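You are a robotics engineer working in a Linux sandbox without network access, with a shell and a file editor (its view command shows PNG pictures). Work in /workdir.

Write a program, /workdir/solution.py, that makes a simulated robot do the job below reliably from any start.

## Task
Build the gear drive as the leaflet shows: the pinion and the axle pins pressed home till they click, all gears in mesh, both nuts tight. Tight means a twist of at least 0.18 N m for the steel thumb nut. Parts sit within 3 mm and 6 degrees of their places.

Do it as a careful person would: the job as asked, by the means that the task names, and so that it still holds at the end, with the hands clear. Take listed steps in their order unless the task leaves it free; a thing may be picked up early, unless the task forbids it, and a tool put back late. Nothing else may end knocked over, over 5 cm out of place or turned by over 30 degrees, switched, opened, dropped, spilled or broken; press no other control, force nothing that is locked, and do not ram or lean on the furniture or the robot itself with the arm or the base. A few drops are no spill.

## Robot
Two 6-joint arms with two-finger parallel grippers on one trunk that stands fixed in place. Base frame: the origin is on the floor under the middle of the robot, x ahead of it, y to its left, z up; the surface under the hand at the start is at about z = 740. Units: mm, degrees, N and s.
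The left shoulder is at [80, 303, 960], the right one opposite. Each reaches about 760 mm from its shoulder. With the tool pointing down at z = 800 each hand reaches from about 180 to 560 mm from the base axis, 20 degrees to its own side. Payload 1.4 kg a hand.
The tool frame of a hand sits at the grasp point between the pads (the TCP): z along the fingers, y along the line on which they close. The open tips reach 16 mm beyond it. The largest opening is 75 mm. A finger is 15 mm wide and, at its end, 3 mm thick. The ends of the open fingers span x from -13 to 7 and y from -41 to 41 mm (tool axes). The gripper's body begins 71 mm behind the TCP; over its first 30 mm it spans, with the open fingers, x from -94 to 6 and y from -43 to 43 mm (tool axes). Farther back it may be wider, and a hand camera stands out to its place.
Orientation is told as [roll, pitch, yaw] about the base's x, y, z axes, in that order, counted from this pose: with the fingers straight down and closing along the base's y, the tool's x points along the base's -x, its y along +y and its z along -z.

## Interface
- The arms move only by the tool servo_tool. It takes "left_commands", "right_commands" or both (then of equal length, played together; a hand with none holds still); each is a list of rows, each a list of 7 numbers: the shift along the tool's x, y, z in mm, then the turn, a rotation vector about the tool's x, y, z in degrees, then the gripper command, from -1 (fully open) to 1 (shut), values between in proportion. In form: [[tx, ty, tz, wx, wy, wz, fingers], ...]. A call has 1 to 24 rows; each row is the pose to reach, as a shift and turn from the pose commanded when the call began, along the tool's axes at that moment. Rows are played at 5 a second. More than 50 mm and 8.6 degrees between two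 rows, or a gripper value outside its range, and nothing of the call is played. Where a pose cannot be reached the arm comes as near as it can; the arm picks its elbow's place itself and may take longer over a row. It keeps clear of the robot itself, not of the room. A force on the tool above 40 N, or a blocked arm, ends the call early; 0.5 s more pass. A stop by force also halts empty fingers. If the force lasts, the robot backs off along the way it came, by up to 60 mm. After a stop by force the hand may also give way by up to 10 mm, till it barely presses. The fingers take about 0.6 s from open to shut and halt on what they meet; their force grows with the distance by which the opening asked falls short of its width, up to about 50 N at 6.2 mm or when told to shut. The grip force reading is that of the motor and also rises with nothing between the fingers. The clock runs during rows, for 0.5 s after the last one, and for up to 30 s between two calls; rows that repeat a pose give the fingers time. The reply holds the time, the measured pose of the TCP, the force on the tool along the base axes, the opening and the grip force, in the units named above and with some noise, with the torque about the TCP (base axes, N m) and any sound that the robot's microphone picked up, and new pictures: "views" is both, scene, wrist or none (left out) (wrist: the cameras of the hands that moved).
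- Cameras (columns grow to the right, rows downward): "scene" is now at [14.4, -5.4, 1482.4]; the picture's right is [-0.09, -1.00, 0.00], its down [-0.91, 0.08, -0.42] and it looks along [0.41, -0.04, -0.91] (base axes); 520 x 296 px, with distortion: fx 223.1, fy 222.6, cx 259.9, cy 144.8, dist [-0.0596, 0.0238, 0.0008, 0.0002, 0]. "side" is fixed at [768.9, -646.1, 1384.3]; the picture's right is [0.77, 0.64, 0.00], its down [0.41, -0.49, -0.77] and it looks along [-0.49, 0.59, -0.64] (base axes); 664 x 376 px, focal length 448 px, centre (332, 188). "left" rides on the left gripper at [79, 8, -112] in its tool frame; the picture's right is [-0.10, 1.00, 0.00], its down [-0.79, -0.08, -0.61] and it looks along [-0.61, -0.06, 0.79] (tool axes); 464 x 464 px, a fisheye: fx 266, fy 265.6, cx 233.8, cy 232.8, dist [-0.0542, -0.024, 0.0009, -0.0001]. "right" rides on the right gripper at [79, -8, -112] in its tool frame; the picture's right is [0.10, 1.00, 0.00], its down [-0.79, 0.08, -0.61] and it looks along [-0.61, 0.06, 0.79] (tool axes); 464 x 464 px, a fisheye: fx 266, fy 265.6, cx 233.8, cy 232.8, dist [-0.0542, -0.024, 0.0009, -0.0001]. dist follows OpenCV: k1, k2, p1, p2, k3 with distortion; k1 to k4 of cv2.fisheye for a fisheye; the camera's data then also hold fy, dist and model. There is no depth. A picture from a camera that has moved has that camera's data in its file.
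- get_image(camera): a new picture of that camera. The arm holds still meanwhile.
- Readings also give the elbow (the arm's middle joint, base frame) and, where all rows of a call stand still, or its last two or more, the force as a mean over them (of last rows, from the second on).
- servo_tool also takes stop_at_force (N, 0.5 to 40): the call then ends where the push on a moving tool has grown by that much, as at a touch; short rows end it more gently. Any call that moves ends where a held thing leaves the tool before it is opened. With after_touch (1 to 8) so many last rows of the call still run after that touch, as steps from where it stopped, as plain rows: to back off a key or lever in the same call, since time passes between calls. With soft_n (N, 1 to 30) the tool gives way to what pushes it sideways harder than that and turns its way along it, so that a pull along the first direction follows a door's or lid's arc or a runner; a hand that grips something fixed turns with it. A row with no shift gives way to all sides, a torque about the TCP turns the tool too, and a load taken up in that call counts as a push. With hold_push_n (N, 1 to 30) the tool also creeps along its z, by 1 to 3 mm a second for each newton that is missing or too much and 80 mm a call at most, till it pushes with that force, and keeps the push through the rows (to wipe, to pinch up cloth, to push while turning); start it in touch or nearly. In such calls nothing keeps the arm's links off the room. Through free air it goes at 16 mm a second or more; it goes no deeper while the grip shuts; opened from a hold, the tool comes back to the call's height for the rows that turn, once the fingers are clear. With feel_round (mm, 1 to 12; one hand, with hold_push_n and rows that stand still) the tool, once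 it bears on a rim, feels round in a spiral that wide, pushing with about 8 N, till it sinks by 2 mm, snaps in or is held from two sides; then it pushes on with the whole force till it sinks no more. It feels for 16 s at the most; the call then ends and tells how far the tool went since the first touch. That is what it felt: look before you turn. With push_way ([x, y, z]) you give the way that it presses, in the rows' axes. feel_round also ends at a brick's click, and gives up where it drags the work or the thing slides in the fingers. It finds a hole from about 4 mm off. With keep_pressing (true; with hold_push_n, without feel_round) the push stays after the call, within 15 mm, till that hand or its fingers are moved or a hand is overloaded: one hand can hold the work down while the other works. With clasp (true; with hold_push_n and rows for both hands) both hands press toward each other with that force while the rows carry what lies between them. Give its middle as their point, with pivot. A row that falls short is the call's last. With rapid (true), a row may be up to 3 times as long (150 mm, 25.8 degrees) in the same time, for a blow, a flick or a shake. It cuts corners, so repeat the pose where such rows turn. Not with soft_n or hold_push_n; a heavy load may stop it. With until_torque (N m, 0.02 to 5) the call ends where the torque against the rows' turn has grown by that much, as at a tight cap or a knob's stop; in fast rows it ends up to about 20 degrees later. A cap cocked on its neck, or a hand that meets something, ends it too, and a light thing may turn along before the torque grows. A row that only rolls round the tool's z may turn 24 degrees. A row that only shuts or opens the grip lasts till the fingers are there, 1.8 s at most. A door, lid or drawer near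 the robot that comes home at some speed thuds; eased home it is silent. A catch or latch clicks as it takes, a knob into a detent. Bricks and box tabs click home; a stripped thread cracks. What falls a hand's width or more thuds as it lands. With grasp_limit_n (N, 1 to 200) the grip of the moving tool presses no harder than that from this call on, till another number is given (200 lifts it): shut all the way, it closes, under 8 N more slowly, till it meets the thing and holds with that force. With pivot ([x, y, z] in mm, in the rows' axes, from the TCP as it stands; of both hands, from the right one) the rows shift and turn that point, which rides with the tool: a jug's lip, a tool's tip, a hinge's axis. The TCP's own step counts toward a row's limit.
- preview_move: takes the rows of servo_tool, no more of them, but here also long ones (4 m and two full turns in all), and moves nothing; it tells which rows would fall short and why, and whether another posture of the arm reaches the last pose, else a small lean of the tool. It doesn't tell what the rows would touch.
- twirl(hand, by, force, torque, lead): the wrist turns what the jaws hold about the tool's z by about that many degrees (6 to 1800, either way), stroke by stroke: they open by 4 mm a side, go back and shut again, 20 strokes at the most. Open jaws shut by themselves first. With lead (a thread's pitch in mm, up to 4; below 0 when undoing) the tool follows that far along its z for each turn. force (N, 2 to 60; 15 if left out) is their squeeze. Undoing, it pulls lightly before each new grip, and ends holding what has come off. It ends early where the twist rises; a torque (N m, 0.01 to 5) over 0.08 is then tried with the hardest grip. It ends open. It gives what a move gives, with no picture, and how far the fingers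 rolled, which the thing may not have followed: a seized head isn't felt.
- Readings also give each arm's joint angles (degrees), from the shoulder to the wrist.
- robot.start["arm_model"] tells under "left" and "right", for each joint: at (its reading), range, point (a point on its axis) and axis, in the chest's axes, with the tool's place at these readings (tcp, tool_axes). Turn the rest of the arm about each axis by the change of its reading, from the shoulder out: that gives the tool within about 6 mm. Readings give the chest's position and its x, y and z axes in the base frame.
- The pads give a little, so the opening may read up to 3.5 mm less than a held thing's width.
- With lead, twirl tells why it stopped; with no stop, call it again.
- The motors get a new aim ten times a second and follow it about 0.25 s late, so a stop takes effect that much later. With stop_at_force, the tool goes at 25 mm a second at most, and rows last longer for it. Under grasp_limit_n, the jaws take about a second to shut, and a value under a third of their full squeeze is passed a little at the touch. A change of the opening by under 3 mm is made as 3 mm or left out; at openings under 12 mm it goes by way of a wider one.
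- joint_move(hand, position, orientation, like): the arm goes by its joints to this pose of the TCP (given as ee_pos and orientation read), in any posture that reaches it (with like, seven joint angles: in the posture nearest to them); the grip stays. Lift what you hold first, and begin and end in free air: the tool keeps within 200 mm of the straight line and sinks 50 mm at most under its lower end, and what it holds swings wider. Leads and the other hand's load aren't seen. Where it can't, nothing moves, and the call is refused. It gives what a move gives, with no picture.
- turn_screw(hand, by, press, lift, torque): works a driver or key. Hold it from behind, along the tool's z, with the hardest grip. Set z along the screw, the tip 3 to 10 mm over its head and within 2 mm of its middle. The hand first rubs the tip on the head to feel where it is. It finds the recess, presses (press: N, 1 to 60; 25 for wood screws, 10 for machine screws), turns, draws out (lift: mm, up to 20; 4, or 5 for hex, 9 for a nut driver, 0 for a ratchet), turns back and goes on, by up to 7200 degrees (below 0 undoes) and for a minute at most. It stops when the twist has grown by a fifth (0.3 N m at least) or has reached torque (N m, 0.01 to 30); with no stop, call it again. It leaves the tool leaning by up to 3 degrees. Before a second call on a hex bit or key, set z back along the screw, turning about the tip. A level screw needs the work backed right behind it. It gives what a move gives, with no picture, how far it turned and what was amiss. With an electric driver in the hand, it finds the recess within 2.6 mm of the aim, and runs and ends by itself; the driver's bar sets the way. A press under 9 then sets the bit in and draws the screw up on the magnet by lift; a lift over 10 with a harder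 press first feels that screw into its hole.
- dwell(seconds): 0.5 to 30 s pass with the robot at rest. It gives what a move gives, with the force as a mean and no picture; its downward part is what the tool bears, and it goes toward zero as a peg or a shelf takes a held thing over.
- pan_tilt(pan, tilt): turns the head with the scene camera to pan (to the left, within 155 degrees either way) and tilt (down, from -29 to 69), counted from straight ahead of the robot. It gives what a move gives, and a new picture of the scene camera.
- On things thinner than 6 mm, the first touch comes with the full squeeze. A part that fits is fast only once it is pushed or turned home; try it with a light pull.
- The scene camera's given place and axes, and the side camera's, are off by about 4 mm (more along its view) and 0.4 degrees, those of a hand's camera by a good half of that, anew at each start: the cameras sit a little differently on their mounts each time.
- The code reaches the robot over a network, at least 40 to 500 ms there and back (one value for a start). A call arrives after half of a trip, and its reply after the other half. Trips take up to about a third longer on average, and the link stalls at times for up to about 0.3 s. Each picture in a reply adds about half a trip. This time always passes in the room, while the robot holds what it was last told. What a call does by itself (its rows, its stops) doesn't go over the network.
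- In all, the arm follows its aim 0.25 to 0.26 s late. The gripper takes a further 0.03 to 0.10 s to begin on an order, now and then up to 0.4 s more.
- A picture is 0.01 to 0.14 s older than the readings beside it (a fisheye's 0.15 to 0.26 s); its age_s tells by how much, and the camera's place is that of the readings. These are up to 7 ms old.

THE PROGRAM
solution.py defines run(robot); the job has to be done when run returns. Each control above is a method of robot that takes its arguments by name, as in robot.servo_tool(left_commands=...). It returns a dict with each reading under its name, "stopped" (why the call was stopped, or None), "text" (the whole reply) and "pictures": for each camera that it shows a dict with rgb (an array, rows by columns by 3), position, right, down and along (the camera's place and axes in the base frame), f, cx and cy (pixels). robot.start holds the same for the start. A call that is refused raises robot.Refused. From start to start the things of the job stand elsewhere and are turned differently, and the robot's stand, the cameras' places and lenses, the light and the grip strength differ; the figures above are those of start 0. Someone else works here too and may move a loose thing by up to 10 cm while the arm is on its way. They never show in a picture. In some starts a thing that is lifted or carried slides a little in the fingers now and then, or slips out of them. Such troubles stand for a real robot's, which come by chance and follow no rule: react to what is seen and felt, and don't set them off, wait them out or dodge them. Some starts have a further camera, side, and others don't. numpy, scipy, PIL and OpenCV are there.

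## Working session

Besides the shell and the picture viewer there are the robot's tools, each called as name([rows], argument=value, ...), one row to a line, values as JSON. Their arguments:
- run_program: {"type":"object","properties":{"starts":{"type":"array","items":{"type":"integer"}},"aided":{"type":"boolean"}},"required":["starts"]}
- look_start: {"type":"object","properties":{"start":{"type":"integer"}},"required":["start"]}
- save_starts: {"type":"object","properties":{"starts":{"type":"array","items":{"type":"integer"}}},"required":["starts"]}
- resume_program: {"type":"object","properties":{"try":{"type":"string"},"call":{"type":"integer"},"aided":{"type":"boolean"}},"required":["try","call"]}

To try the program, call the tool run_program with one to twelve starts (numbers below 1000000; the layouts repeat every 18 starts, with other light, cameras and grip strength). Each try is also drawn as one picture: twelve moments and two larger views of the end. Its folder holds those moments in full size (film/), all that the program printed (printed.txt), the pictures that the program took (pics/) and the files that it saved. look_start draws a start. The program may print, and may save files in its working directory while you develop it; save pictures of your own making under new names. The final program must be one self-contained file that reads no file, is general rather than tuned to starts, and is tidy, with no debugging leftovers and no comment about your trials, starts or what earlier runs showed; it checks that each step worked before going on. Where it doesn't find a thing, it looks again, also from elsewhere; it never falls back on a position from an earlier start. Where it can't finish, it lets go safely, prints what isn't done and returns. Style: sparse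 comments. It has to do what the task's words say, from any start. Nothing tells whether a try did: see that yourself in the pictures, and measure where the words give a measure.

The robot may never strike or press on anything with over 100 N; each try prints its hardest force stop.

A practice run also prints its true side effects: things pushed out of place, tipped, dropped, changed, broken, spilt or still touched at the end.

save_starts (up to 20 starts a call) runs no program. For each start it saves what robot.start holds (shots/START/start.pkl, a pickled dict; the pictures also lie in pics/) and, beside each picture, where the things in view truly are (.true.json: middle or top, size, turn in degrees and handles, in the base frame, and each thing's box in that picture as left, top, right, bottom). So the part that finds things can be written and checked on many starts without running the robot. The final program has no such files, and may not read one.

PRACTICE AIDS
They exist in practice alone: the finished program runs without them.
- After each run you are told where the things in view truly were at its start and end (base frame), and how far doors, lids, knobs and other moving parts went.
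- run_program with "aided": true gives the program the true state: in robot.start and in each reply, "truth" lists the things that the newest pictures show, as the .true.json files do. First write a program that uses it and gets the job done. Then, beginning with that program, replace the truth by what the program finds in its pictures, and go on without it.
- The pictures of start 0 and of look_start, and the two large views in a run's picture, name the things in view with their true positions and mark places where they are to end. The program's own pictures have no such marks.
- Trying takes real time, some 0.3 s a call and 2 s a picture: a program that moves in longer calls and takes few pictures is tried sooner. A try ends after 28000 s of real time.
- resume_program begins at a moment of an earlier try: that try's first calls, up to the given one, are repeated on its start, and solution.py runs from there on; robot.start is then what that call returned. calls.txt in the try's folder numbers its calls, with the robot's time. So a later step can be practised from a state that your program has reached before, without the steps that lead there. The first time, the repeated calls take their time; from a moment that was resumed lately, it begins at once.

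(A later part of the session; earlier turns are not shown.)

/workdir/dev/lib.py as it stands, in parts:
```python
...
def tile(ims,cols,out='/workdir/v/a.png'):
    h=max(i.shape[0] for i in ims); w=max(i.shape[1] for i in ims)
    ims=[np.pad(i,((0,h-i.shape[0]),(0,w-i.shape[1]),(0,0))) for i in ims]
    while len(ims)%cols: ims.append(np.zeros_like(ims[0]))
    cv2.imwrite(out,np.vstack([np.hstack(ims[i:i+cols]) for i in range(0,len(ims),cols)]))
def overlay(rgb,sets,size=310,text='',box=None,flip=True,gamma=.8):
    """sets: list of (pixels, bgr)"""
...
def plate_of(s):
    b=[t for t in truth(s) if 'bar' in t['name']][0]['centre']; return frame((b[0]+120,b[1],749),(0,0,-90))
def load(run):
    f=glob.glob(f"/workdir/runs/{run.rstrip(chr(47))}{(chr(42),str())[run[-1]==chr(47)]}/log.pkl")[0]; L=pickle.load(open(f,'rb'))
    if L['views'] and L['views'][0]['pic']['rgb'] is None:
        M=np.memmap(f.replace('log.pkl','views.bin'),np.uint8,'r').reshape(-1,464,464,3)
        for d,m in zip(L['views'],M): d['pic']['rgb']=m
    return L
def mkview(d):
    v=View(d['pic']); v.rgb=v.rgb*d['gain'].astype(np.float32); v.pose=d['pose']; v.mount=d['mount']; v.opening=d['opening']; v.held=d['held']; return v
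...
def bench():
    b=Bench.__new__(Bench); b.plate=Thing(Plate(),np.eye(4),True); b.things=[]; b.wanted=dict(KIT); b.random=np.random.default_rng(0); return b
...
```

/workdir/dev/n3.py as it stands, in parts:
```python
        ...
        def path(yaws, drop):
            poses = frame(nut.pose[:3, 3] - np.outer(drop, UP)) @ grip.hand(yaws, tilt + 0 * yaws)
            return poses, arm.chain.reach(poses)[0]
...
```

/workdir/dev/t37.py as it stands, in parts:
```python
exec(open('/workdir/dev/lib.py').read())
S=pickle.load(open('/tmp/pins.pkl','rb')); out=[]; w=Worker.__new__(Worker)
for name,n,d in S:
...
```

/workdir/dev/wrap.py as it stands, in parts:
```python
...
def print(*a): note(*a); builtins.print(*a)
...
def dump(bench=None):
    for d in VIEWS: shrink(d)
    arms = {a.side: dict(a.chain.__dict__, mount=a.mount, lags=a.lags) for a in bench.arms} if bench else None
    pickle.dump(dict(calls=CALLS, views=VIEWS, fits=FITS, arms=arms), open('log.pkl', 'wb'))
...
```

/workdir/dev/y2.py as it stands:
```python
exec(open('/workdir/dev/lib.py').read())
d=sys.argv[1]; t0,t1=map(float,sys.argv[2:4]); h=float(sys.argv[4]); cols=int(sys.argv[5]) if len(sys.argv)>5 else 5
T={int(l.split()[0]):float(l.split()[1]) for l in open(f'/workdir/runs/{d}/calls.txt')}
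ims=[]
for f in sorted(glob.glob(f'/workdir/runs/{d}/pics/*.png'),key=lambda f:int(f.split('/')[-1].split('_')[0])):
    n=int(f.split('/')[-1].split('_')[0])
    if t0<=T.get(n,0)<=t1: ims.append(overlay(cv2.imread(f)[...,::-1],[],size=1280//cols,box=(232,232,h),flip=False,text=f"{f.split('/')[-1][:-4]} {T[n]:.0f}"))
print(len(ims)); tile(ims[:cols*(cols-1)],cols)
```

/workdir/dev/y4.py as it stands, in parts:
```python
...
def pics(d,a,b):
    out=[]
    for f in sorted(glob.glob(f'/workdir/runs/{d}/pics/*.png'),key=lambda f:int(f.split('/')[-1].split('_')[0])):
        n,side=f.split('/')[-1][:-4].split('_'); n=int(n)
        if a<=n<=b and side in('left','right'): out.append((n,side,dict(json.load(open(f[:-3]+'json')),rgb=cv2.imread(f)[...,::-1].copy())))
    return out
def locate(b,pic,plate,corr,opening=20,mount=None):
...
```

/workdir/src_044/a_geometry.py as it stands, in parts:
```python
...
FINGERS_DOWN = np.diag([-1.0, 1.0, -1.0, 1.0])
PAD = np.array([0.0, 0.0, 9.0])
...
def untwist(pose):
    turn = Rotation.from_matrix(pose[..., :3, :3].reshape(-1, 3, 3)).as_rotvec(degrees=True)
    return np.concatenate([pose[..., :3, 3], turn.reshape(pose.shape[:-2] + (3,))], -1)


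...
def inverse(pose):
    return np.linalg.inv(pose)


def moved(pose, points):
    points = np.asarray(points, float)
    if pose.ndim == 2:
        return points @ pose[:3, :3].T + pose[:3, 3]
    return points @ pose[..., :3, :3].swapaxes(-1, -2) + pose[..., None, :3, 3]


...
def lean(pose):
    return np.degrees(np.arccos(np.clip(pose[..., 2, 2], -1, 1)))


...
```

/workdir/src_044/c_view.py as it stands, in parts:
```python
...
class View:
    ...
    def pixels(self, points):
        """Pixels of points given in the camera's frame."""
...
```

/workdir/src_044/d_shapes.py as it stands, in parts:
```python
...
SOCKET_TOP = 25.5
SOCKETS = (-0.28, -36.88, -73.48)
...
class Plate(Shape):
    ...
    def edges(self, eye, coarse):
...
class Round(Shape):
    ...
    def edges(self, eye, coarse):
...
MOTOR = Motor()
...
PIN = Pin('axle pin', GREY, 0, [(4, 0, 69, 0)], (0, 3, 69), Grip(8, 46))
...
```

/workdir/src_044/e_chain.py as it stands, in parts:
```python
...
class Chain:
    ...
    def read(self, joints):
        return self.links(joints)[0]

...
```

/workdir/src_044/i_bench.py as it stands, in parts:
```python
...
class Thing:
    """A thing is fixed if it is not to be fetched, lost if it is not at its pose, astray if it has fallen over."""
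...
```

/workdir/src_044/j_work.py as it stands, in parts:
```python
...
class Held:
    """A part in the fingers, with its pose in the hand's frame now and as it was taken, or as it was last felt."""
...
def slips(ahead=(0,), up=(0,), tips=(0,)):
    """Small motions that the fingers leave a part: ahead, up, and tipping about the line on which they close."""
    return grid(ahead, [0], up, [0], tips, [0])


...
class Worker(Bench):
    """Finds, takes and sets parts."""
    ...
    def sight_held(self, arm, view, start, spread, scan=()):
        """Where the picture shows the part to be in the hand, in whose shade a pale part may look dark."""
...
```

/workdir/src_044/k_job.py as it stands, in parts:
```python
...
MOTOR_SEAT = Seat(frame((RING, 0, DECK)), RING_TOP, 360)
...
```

View /workdir/v/a.png

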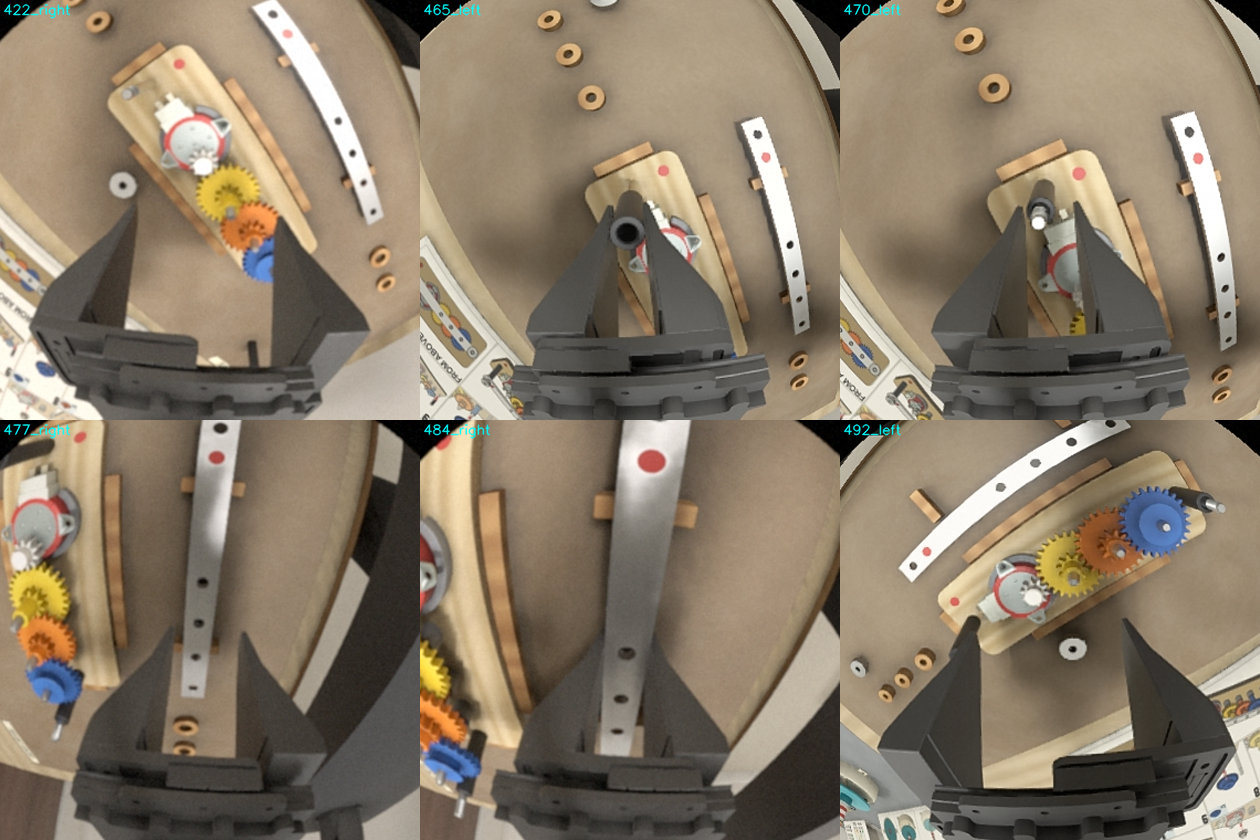

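```bash
cd /workdir && cat > dev/y6.py <<'E'
exec(open('/workdir/dev/y4.py').read().split("if __name__")[0])
d='044_start122'; s=122; b=bench()
L=load('045_start122/'); mount=L['arms']['right']['mount']
V=[x for x in L['views'] if x['held'] and x['side']=='right' and 150<=x['call']<=165]
print([(x['call'],x['opening']) for x in V]); 
for x in V: print(x['call'],untwist(FINGERS_DOWN@x['held'][0][0]))
taken=V[0]['held'][0][0]
arm=type('A',(),dict(mount=mount,held=Held(PIN,PIN.grips[0],taken,taken)))
w=Worker.__new__(Worker); ims=[]; corr=np.eye(4)
b.things=[Thing(MOTOR,MOTOR_SEAT.pose,True)]
for n,side,pic in pics(d,187,247):
    v,f,c=locate(b,pic,plate_of(s),corr,opening=V[0]['opening'],mount=mount)
    if f.share>.5: corr=c
    hand=v.pose@inverse(mount)
    if n==187:
        pose,found=w.sight_held(arm,v,taken,(1.5,.5,2,.4,.3,3)); print(n,untwist(inverse(taken)@pose),found.share); taken=pose; continue
    pose,found=w.sight_held(arm,v,taken,(0.5,0.4,1.2,0.3,0.6,1.5))
    slid,other=w.sight_held(arm,v,taken,(1.2,0.5,5,0.4,3,2),slips(up=np.arange(-10.5,5,1.5),tips=PIN.tips))
    wide,third=w.sight_held(arm,v,taken,(1.2,0.5,5,0.4,10,2),slips(up=np.arange(-13.5,5,1.5),tips=np.arange(-24,25,3)))
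    print(n,f'plate {f.share:.2f} same {found.score:.1f} {found.share:.2f}',found.values[[0,2,4]],f'slid {other.score:.1f} {other.share:.2f}',other.values[[0,2,4]],f'wide {third.score:.1f} {third.share:.2f}',third.values[[0,2,4]],'foot',(hand@slid)[:3,3]-(SOCKETS[0],0,SOCKET_TOP),(hand@wide)[:3,3]-(SOCKETS[0],0,SOCKET_TOP))
    for p,g in((pose,found),(slid,other),(wide,third)):
        px=v.pixels(moved(inverse(mount)@p,g.edges[:,:3])); ims.append(overlay(v.rgb,[(px[g.hits],(0,255,0)),(px[~g.hits],(0,0,255))],size=210,box=(232,190,45),flip=False,text=str(n)))
tile(ims[:30],6)
E
python3 dev/y6.py
```

```text
[(156, 6.7), (158, 6.7), (164, 6.7)]
156 [ -1.86   0.48 -62.15   0.13   0.08 -29.73]
158 [ -1.19   0.19 -67.15   0.35  -0.94 -29.74]
164 [ -1.16   0.09 -67.32   0.37  -0.99 -29.74]
187 [ 0.45 -0.27 -0.51 -0.05 -0.03 -0.  ] 0.631578947368421
191 plate 0.90 same 15.2 0.63 [-0.13 -0.48  0.01] slid 31.3 0.81 [-0.61 -9.03  1.31] wide 36.5 0.94 [-0.41 -6.95 -4.47] foot [-2.6  -1.83  7.76] [0.41 2.9  9.98]
197 plate 0.90 same 15.2 0.61 [ 0.05  0.06 -0.01] slid 28.2 0.81 [-0.25 -6.53 -4.74] wide 32.2 0.88 [-0.31 -7.05 -5.24] foot [8.4  1.49 3.8 ] [8.6  1.85 3.32]
204 plate 0.91 same 1.0 0.10 [-0.01 -0.06 -0.01] slid 33.0 0.58 [ -1.   -10.68  -0.1 ] wide 34.0 0.85 [ -0.03  -4.76 -17.88] foot [  0.88  -3.92 -16.58] [10.92 10.26 -8.14]
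212 plate 0.91 same 1.1 0.20 [-0.01 -0.06 -0.01] slid 34.9 0.72 [-0.61 -9.72 -4.  ] wide 42.1 1.00 [  0.07  -5.   -17.35] foot [  2.12   6.23 -10.54] [ 9.62 16.74 -3.46]
218 plate 0.90 same 1.8 0.25 [ 0.01 -0.01 -0.01] slid 35.6 0.66 [-0.61 -9.78 -3.85] wide 41.6 1.00 [  0.06  -4.8  -17.27] foot [ 2.35  4.95 -8.21] [ 9.85 15.57 -0.94]
226 plate 0.90 same 10.2 0.37 [ 0.07  0.17 -0.07] slid 29.2 0.55 [-0.32 -9.07 -6.34] wide 41.4 0.98 [  0.02  -4.83 -17.32] foot [ 2.47  4.94 -8.76] [ 8.46 13.47 -2.45]
234 plate 0.90 same 1.6 0.24 [-0.03 -0.17 -0.02] slid 26.0 0.57 [ -0.91 -10.36  -1.38] wide 42.3 1.00 [  0.01  -4.8  -17.24] foot [  0.22  -0.21 -12.05] [ 9.29 12.47 -4.23]
241 plate 0.90 same 10.0 0.36 [-0.08 -0.24  0.09] slid 35.1 0.71 [-0.42 -9.18 -5.79] wide 34.9 0.87 [ -0.05  -4.67 -17.78] foot [ 4.23  3.72 -7.65] [10.62 13.17 -0.96]
247 plate 0.92 same 2.8 0.18 [ 0.08  0.21 -0.09] slid 26.0 0.49 [ -0.79 -10.19  -2.16] wide 42.5 1.00 [  0.03  -4.8  -17.3 ] foot [-1.13 -0.25 -6.94] [ 7.3  11.91  0.76]
```

View /workdir/v/a.png

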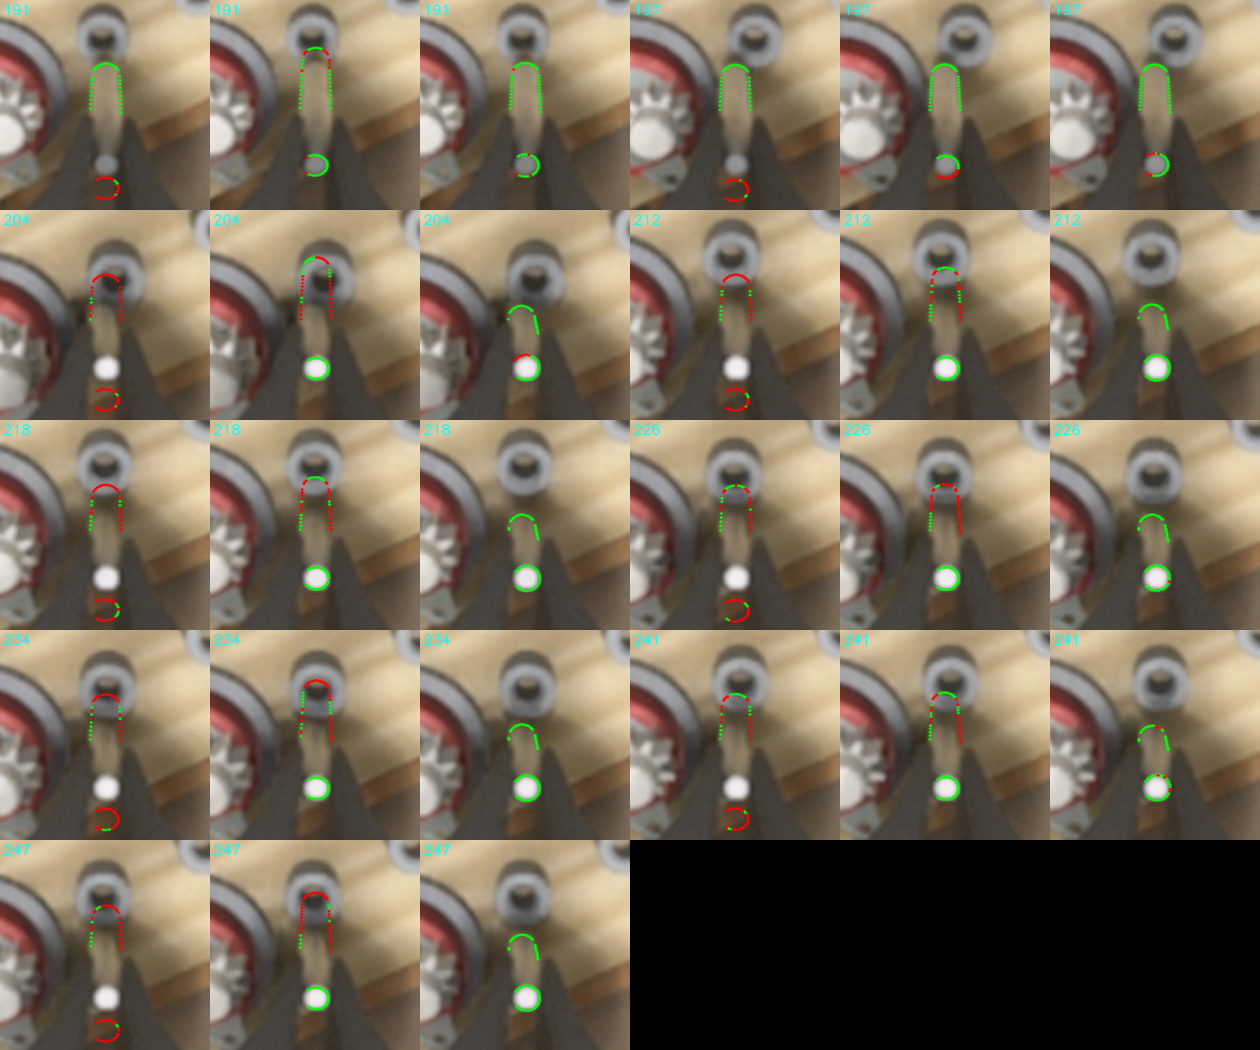

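```bash
cd /workdir && nproc; free -g | head -2; df -h . | tail -1; ls -d runs/*/log.pkl | sed 's/runs\///; s/_start.*//' | uniq -c | tr '\n' ' '; cat > dev/y7.py <<'E'
exec(open('/workdir/dev/lib.py').read())
import os
out=[]
for f in sorted(glob.glob('/workdir/runs/0[34]*/log.pkl')):
    run=f.split('/')[-2]
    if int(run[:3])<30 or not os.path.exists(f.replace('log.pkl','views.bin')): continue
    try: L=load(run+'/')
    except Exception as e: print(run,e); continue
    cur=None; last=-9
    for n,d in enumerate(L['views']):
        h=d.get('held')
        if h and len(h[0][1])==1 and h[0][1][0][2]==4 and d['opening']>4:
            if n!=last+1 or cur is None: cur=dict(run=run,views=[]); out.append(cur)
            last=n; cur['views'].append(dict(d,pic=dict(d['pic'],rgb=np.array(d['pic']['rgb'])),n=n))
print(len(out),sum(len(c['views']) for c in out)); pickle.dump(out,open('/tmp/pins.pkl','wb'))
E
python3 dev/y7.py; python3 dev/y2.py 044_start122 1250 2600 200 8
```

```text
2
               total        used        free      shared  buff/cache   available
Mem:               3           0           3           0           0           3
/dev/vda        252G   15G   67G  19% /
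      4 034       7 035       1 036       8 037       1 038       5 039       4 040       6 041       8 042       8 043       3 045 78 242
178
```

View /workdir/v/a.png

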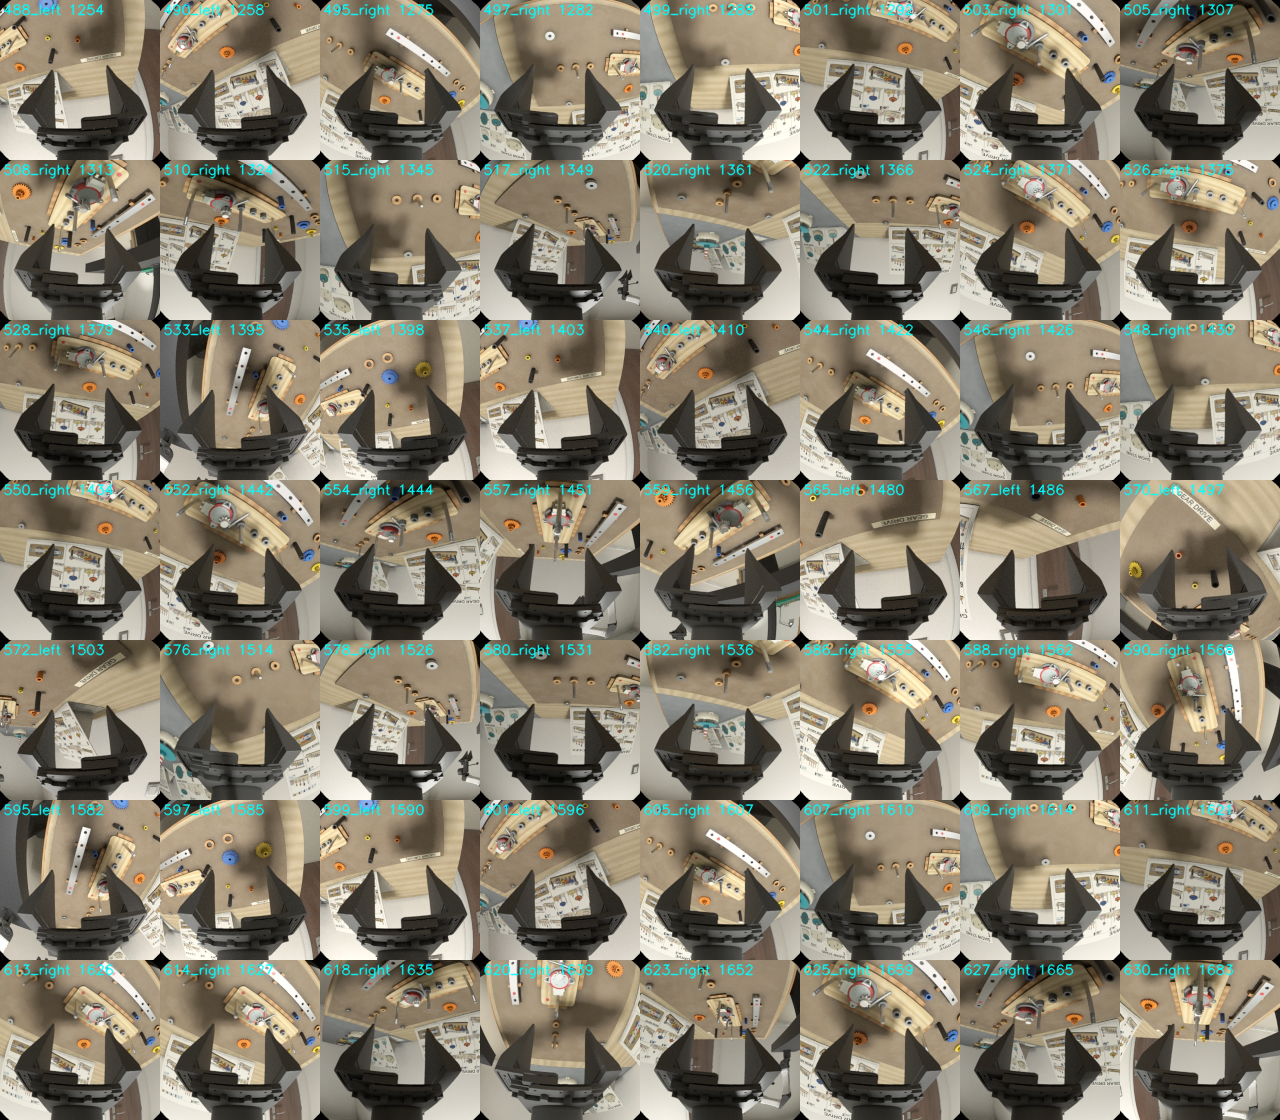

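```bash
cd /workdir && cat > dev/y8.py <<'E'
exec(open('/workdir/dev/lib.py').read())
C=pickle.load(open('/tmp/pins.pkl','rb')); w=Worker.__new__(Worker); R=[]; t0=time.time()
def parts(f):
    z=f.edges[:,2]; top=z==69; sh=(abs(z-13.9)<.01); fl=~top&~sh
    return [f.support[m].sum() for m in(top,sh,fl)],[m.sum() for m in(top,sh,fl)]
for i,c in enumerate(C[int(sys.argv[1])::2]):
    taken=c['views'][0]['held'][0][0]; tilt=lean(FINGERS_DOWN@taken)
    if tilt>60 or moved(inverse(taken),PAD)[2]<30: continue
    for d in c['views'][:3]:
        v=mkview(d); arm=type('A',(),dict(mount=d['mount'],held=Held(PIN,PIN.grips[0],taken,taken)))
        pose,found=w.sight_held(arm,v,taken,(0.5,0.4,1.2,0.3,0.6,1.5))
        wide,third=w.sight_held(arm,v,taken,(1.2,0.5,5,0.4,10,2),slips(up=np.arange(-12,5,1.5),tips=np.arange(-21,22,3)))
        a,n=parts(found); b,m=parts(third)
        print(c['run'],d['call'],f'tilt {tilt:.0f} same {found.share:.2f}',np.round(a).astype(int),np.array(n),f'wide {third.share:.2f}',np.round(b).astype(int),np.array(m),third.values[[0,2,4]].round(1),'used',untwist(inverse(taken)@d['held'][0][0])[[2,4]].round(1),flush=True)
print(time.time()-t0)
E
export OMP_NUM_THREADS=1 OPENBLAS_NUM_THREADS=1; python3 dev/y8.py 0 > /tmp/o0 & python3 dev/y8.py 1 > /tmp/o1; wait; tail -qn1 /tmp/o0 /tmp/o1; cat /tmp/o0 /tmp/o1 | sort -k1,1 -k2,2n | sed 's/_start/./; s/  */ /g; s/\[ /[/g' > /tmp/o2; wc -l /tmp/o2; python3 - <<'E'
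import re
for l in open('/tmp/o2'):
    g=re.findall(r'\[([^\]]*)\]',l)
    if len(g)<6: continue
    v=[float(x) for x in g[4].split()]
    if abs(v[1])>1.5 or abs(v[2])>1.8: print(l,end='')
E
```

```text
86.57000207901001
86.37449240684509
236 /tmp/o2
040.1 687 tilt 16 same 0.67 [16 11 6] [27 13 9] wide 0.92 [25 13 7] [27 13 9] [0.6 -1.8 -0.8] used [0. 0.]
040.1 690 tilt 16 same 0.54 [14 8 4] [26 14 8] wide 0.83 [26 14 4] [27 14 12] [0.2 -3. 2.1] used [-0.2 -0.4]
040.1 693 tilt 16 same 0.69 [20 8 7] [27 14 10] wide 0.94 [27 11 10] [27 14 10] [0.5 -2.3 -0.1] used [-0.2 -0.2]
040.11 159 tilt 25 same 0.75 [9 11 21] [21 14 24] wide 0.85 [22 14 17] [22 15 30] [-0.4 -2.5 23.5] used [-0.2 0.1]
040.11 180 tilt 25 same 0.67 [8 12 8] [18 14 22] wide 0.75 [11 13 10] [19 14 22] [0.1 -0.3 -2.1] used [0. -0.]
040.11 183 tilt 25 same 0.58 [16 0 10] [19 14 22] wide 0.76 [16 12 10] [19 14 22] [0.2 -0.3 -2.1] used [1.1 -0. ]
040.11 185 tilt 25 same 0.55 [18 0 8] [19 14 22] wide 0.84 [19 13 9] [19 14 22] [0.2 -0.2 -1.9] used [-0.4 -0.1]
040.35 164 tilt 0 same 0.42 [8 10 0] [22 15 13] wide 0.56 [19 9 3] [21 15 25] [-1. -5.4 20.8] used [0. -0.]
040.35 167 tilt 0 same 0.52 [9 13 1] [22 15 13] wide 0.70 [19 13 6] [21 15 24] [-0.7 -4.8 17.2] used [0.7 0. ]
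040.35 169 tilt 0 same 0.62 [1 15 10] [21 15 14] wide 0.82 [18 14 9] [20 15 21] [-0.1 -3.4 9.8] used [0.6 0. ]
040.35 187 tilt 0 same 0.54 [8 10 3] [23 15 14] wide 0.62 [16 9 4] [23 15 18] [0.1 1.2 10.7] used [0. -0.]
040.35 189 tilt 0 same 0.55 [7 13 3] [23 15 13] wide 0.70 [16 13 6] [22 15 19] [0.1 -3. 6.9] used [0.4 0.1]
040.35 191 tilt 0 same 0.61 [6 15 10] [25 15 14] wide 0.67 [15 15 7] [23 15 19] [-0. 0.2 13.9] used [0.3 0.1]
040.35 209 tilt 0 same 0.73 [9 14 12] [22 15 12] wide 0.71 [20 13 8] [24 15 24] [-0.9 -5.3 21.5] used [0. 0.]
040.35 211 tilt 0 same 0.70 [8 15 12] [23 15 12] wide 0.80 [19 13 13] [23 15 22] [-0.5 -4.2 16.7] used [0.8 0.1]
040.35 217 tilt 0 same 0.62 [4 15 12] [23 15 12] wide 0.72 [15 12 12] [23 15 19] [-0.1 -2.6 10. ] used [0.7 0. ]
040.6 156 tilt 0 same 0.87 [18 13 14] [25 14 14] wide 0.89 [22 12 13] [24 14 18] [-0. -1.9 7.3] used [0.4 0.1]
040.6 158 tilt 0 same 0.87 [16 14 14] [24 14 14] wide 0.81 [23 11 12] [25 14 20] [-0.3 -2.6 10.9] used [0.5 0. ]
041.1 280 tilt 16 same 0.86 [23 10 8] [27 14 8] wide 0.77 [25 12 3] [27 15 10] [-0.3 -1.8 2.3] used [-0.3 0.3]
041.11 191 tilt 25 same 0.77 [9 12 21] [19 14 24] wide 0.86 [16 12 21] [21 14 24] [0.1 1.1 2.6] used [-0.3 0.1]
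041.11 259 tilt 33 same 0.76 [7 12 25] [19 14 26] wide 0.86 [19 12 17] [20 14 24] [0.1 4.2 12.3] used [-0. -0.]
041.11 264 tilt 33 same 0.81 [9 12 24] [18 14 25] wide 0.89 [19 12 18] [19 14 24] [-0. 4.9 13.3] used [-0.8 0. ]
041.14 149 tilt 0 same 0.75 [11 15 13] [24 15 13] wide 0.83 [25 10 14] [25 15 19] [0. -2.9 7. ] used [0. 0.]
041.14 151 tilt 0 same 0.75 [11 15 13] [24 15 13] wide 0.90 [24 12 16] [24 15 19] [-0. -3. 7.5] used [0.2 0. ]
041.14 157 tilt 0 same 0.75 [11 15 13] [24 15 13] wide 0.81 [23 13 12] [23 15 21] [-0.3 -3.7 11.2] used [0. 0.]
041.14 177 tilt 0 same 0.73 [12 12 14] [25 15 15] wide 0.84 [17 12 10] [24 15 12] [0.5 3.8 3.3] used [0. -0.]
041.14 179 tilt 0 same 0.75 [11 15 14] [25 15 15] wide 0.87 [18 14 11] [25 15 12] [0.4 4. 3.4] used [-0.6 -0.4]
041.17 158 tilt 0 same 0.62 [17 11 3] [24 15 13] wide 0.83 [25 12 9] [25 15 19] [-0.2 -2.7 7.4] used [-0. 0.1]
041.17 178 tilt 0 same 0.73 [11 12 8] [21 14 13] wide 0.79 [19 10 8] [22 15 19] [-0.1 -2.6 7.3] used [0. 0.]
041.17 181 tilt 0 same 0.77 [11 13 10] [21 14 13] wide 0.81 [18 14 11] [20 15 22] [-0.7 -4. 14.4] used [0.1 0.2]
041.17 185 tilt 0 same 0.79 [12 14 12] [21 14 13] wide 0.82 [18 12 13] [20 15 21] [-0.5 -3.6 11.9] used [0.1 0.2]
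041.17 393 tilt 0 same 0.96 [20 11 15] [22 14 16] wide 0.93 [22 12 16] [24 14 20] [-0.2 -1.8 7.5] used [-0. 0.1]
041.6 129 tilt 0 same 0.40 [1 4 16] [24 15 16] wide 0.70 [23 9 12] [23 15 28] [-1. -12.4 10.9] used [0. -0.]
041.6 134 tilt 0 same 0.47 [2 7 15] [24 15 16] wide 0.79 [12 15 17] [24 15 18] [-0.4 -7. -3.7] used [-0.3 -0. ]
041.6 140 tilt 0 same 0.23 [3 0 7] [23 15 14] wide 0.91 [19 15 16] [24 15 16] [-0.2 -6.9 -9.2] used [-0.6 0.1]
041.6 395 tilt 0 same 0.63 [15 9 7] [26 14 14] wide 0.80 [19 11 13] [25 14 20] [-0.3 -3.7 7.7] used [-0.6 -0.2]
041.9 164 tilt 0 same 0.55 [9 12 3] [22 15 14] wide 0.76 [16 12 11] [25 15 18] [-0.1 -5.5 -3.8] used [0. 0.]
041.9 166 tilt 0 same 0.56 [9 12 3] [22 15 15] wide 0.63 [14 15 6] [23 15 22] [-0.3 -1.6 20.1] used [-0. -0.1]
041.9 172 tilt 0 same 0.61 [9 14 3] [22 15 14] wide 0.61 [16 14 2] [24 15 18] [-0.3 -5.5 -4. ] used [-0. -0.2]
042.100 170 tilt 0 same 0.69 [5 12 13] [22 14 13] wide 0.84 [18 11 14] [24 14 17] [0.3 1. 10. ] used [-0.1 0. ]
042.100 196 tilt 8 same 0.49 [11 9 3] [25 15 13] wide 0.74 [20 9 12] [24 14 24] [-0.7 -5.1 17.9] used [0. 0.]
042.100 198 tilt 8 same 0.57 [11 10 3] [25 15 13] wide 0.76 [22 12 2] [24 14 13] [0.5 4.6 8.4] used [-0.3 0.3]
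042.100 204 tilt 8 same 0.63 [11 14 7] [25 15 12] wide 0.82 [17 15 5] [26 15 9] [-0. 2.8 0.4] used [-0. 0.3]
042.102 211 tilt 0 same 0.83 [11 15 15] [23 15 16] wide 0.65 [16 11 7] [21 14 20] [0.1 0.3 15.4] used [-0.4 0.2]
042.103 137 tilt 0 same 0.80 [10 14 14] [22 15 14] wide 0.90 [20 11 17] [23 15 20] [0. -2.7 6.6] used [0.1 0. ]
042.103 174 tilt 0 same 0.73 [13 14 9] [25 14 17] wide 0.70 [21 11 8] [23 14 24] [-0.3 -3.7 11.5] used [0.4 0.1]
042.103 202 tilt 16 same 0.91 [25 10 6] [25 14 7] wide 0.88 [25 12 6] [25 14 11] [-0.1 -1.9 3. ] used [-0. -0.1]
042.104 178 tilt 0 same 0.66 [9 12 13] [24 15 17] wide 0.76 [15 12 12] [24 15 15] [0.5 4.1 3.4] used [0. -0.]
042.104 180 tilt 0 same 0.66 [9 14 13] [24 15 17] wide 0.74 [15 13 10] [24 15 15] [0.5 4.1 3.5] used [-0.5 -0.2]
042.104 207 tilt 0 same 0.73 [10 14 8] [23 15 17] wide 0.81 [14 14 9] [23 15 19] [-0.2 -1.1 -2. ] used [0. 0.]
042.104 212 tilt 0 same 0.62 [9 15 7] [21 15 17] wide 0.73 [14 15 7] [22 15 15] [0.6 3.5 2.5] used [0.3 -0.2]
042.106 158 tilt 8 same 0.63 [13 14 2] [25 14 12] wide 0.68 [22 8 5] [25 14 20] [0.1 -0. 17.5] used [-0.3 0.4]
042.106 181 tilt 25 same 0.75 [10 12 17] [21 15 24] wide 0.93 [19 12 16] [21 14 23] [0.1 2.2 4.2] used [-0. 0.]
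042.106 184 tilt 25 same 0.69 [9 12 16] [21 14 24] wide 0.83 [20 6 18] [21 14 28] [-0. -2.7 18.9] used [-0. -0.]
042.106 189 tilt 25 same 0.78 [11 13 18] [21 14 24] wide 0.91 [15 13 18] [21 14 23] [-0.1 3.1 5.4] used [-0.1 0. ]
042.107 179 tilt 0 same 0.84 [19 11 13] [25 14 16] wide 0.85 [26 12 13] [26 15 20] [-0. -2.8 7.2] used [-0.2 0. ]
042.107 201 tilt 0 same 0.70 [7 13 17] [24 15 17] wide 0.75 [20 6 15] [23 15 22] [0. -2.8 8.1] used [0. 0.]
042.107 204 tilt 0 same 0.78 [11 12 17] [23 15 17] wide 0.93 [20 11 19] [23 15 21] [-0. -2.3 6.4] used [0.1 0. ]
042.107 207 tilt 0 same 0.75 [8 15 17] [23 15 17] wide 0.87 [22 13 17] [24 15 23] [-0.3 -3.4 11.5] used [0.1 -0. ]
043.109 220 tilt 25 same 0.72 [10 13 12] [19 14 24] wide 0.72 [20 7 14] [21 14 30] [-0.2 -2.8 21.8] used [-0. -0.]
043.110 124 tilt 8 same 0.79 [19 9 11] [25 14 13] wide 0.81 [26 12 13] [26 15 23] [-1.1 -4.5 14.5] used [0. -0.]
043.110 126 tilt 8 same 0.69 [18 10 8] [25 14 13] wide 0.73 [26 12 9] [26 15 23] [-1. -4.4 14.1] used [0. 0.1]
043.110 148 tilt 25 same 0.46 [9 0 14] [25 14 22] wide 0.82 [18 11 11] [23 14 20] [0.2 2.7 -0.1] used [0. -0.]
043.110 150 tilt 25 same 0.41 [7 0 13] [23 14 22] wide 0.78 [21 6 13] [21 14 24] [0. 0.5 17.6] used [2.7 -0. ]
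043.110 156 tilt 25 same 0.44 [7 0 13] [23 14 22] wide 0.81 [16 13 12] [23 14 20] [0.2 3.1 0. ] used [3.1 0. ]
043.110 183 tilt 25 same 0.66 [10 11 12] [21 14 24] wide 0.75 [14 14 12] [21 14 24] [0. -0.2 1.9] used [-0.3 -0.1]
043.111 224 tilt 0 same 0.81 [12 12 16] [22 15 17] wide 0.93 [20 13 19] [23 14 23] [0. -2.7 6.6] used [-0. -0.]
043.112 188 tilt 0 same 0.82 [12 13 15] [21 14 15] wide 0.89 [17 14 15] [21 14 20] [-0.1 -2.5 6.8] used [0.1 0.1]
043.113 144 tilt 0 same 0.77 [19 13 10] [27 15 14] wide 0.93 [25 14 16] [25 15 19] [-0.3 -2.8 6.8] used [-0.2 0.1]
043.113 171 tilt 0 same 0.86 [18 12 17] [26 15 17] wide 0.98 [24 13 20] [26 15 21] [-0.3 -2.1 6.6] used [-0. 0.1]
043.113 194 tilt 0 same 0.76 [21 12 10] [26 15 17] wide 0.90 [25 13 19] [26 15 22] [-0.3 -2.3 6.9] used [-0.2 0.2]
043.115 154 tilt 0 same 0.62 [9 14 4] [21 14 13] wide 0.65 [18 13 3] [21 15 21] [-0.3 -4.3 12.9] used [0.4 0. ]
045.117 174 tilt 0 same 0.73 [7 13 8] [23 14 14] wide 0.64 [10 13 10] [24 14 20] [-0.1 0.2 16.3] used [-0.2 -0.1]
045.117 193 tilt 8 same 0.67 [12 10 8] [24 15 12] wide 0.68 [22 10 7] [24 14 24] [-0.4 -5.2 16.2] used [0. 0.]
045.120 238 tilt 0 same 0.73 [6 14 18] [23 15 18] wide 0.66 [16 13 12] [23 15 24] [-0.2 -1. 21.8] used [-0. 0.]
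045.120 241 tilt 0 same 0.80 [9 15 16] [23 15 18] wide 0.82 [20 13 14] [24 15 22] [0.2 0.1 13.6] used [-0.2 -0.1]
045.120 265 tilt 0 same 0.66 [10 10 7] [23 15 15] wide 0.56 [19 9 4] [21 15 26] [-0.9 -5.8 20.5] used [0. 0.]
045.120 274 tilt 0 same 0.70 [10 15 6] [23 15 15] wide 0.80 [22 10 8] [24 15 22] [-0.1 -4. 11.1] used [0.5 0.2]
045.122 156 tilt 0 same 0.41 [1 2 18] [23 15 18] wide 0.88 [25 9 22] [26 15 26] [-0.3 -7.1 6.2] used [0. 0.]
045.122 158 tilt 0 same 0.36 [1 1 16] [23 15 18] wide 0.86 [23 9 20] [26 15 25] [-0.3 -6.9 6. ] used [-5. -0.9]
045.122 164 tilt 0 same 0.43 [1 2 17] [25 15 18] wide 0.87 [16 15 20] [24 15 22] [-0.2 -5. -0.7] used [-5.2 -1. ]
045.122 184 tilt 0 same 0.58 [9 9 10] [25 15 15] wide 0.70 [17 11 9] [24 15 15] [0.4 3.5 3.2] used [-0. -0.]
045.122 188 tilt 0 same 0.55 [8 11 10] [26 15 15] wide 0.61 [14 13 6] [24 15 18] [0.1 1.3 10.6] used [0.6 0.2]
045.122 190 tilt 0 same 0.55 [8 15 5] [26 15 15] wide 0.68 [15 15 5] [24 15 14] [0.3 3.4 3.3] used [0.6 0.3]
```

```bash
cd /workdir && cat > dev/y9.py <<'E'
exec(open('/workdir/dev/lib.py').read())
C=pickle.load(open('/tmp/pins.pkl','rb')); ims=[]
for i,c in enumerate(C):
    taken=c['views'][0]['held'][0][0]; tilt=lean(FINGERS_DOWN@taken)
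    if tilt>60 or moved(inverse(taken),PAD)[2]<30: continue
    d=c['views'][0]; v=mkview(d); M=inverse(d['mount'])@taken; p=v.pixels(moved(M,[(0,0,69)]))
    im=overlay(v.rgb,[(p,(0,0,255))],size=212,box=(p[0,0],p[0,1]-15,45),flip=False)[:,64:-63].copy()
    cv2.putText(im,f"{i} t{tilt:.0f}",(2,12),0,.4,(255,255,0),1); ims.append(im)
tile(ims,15)
E
python3 dev/y9.py
```

```text
(no output)
```

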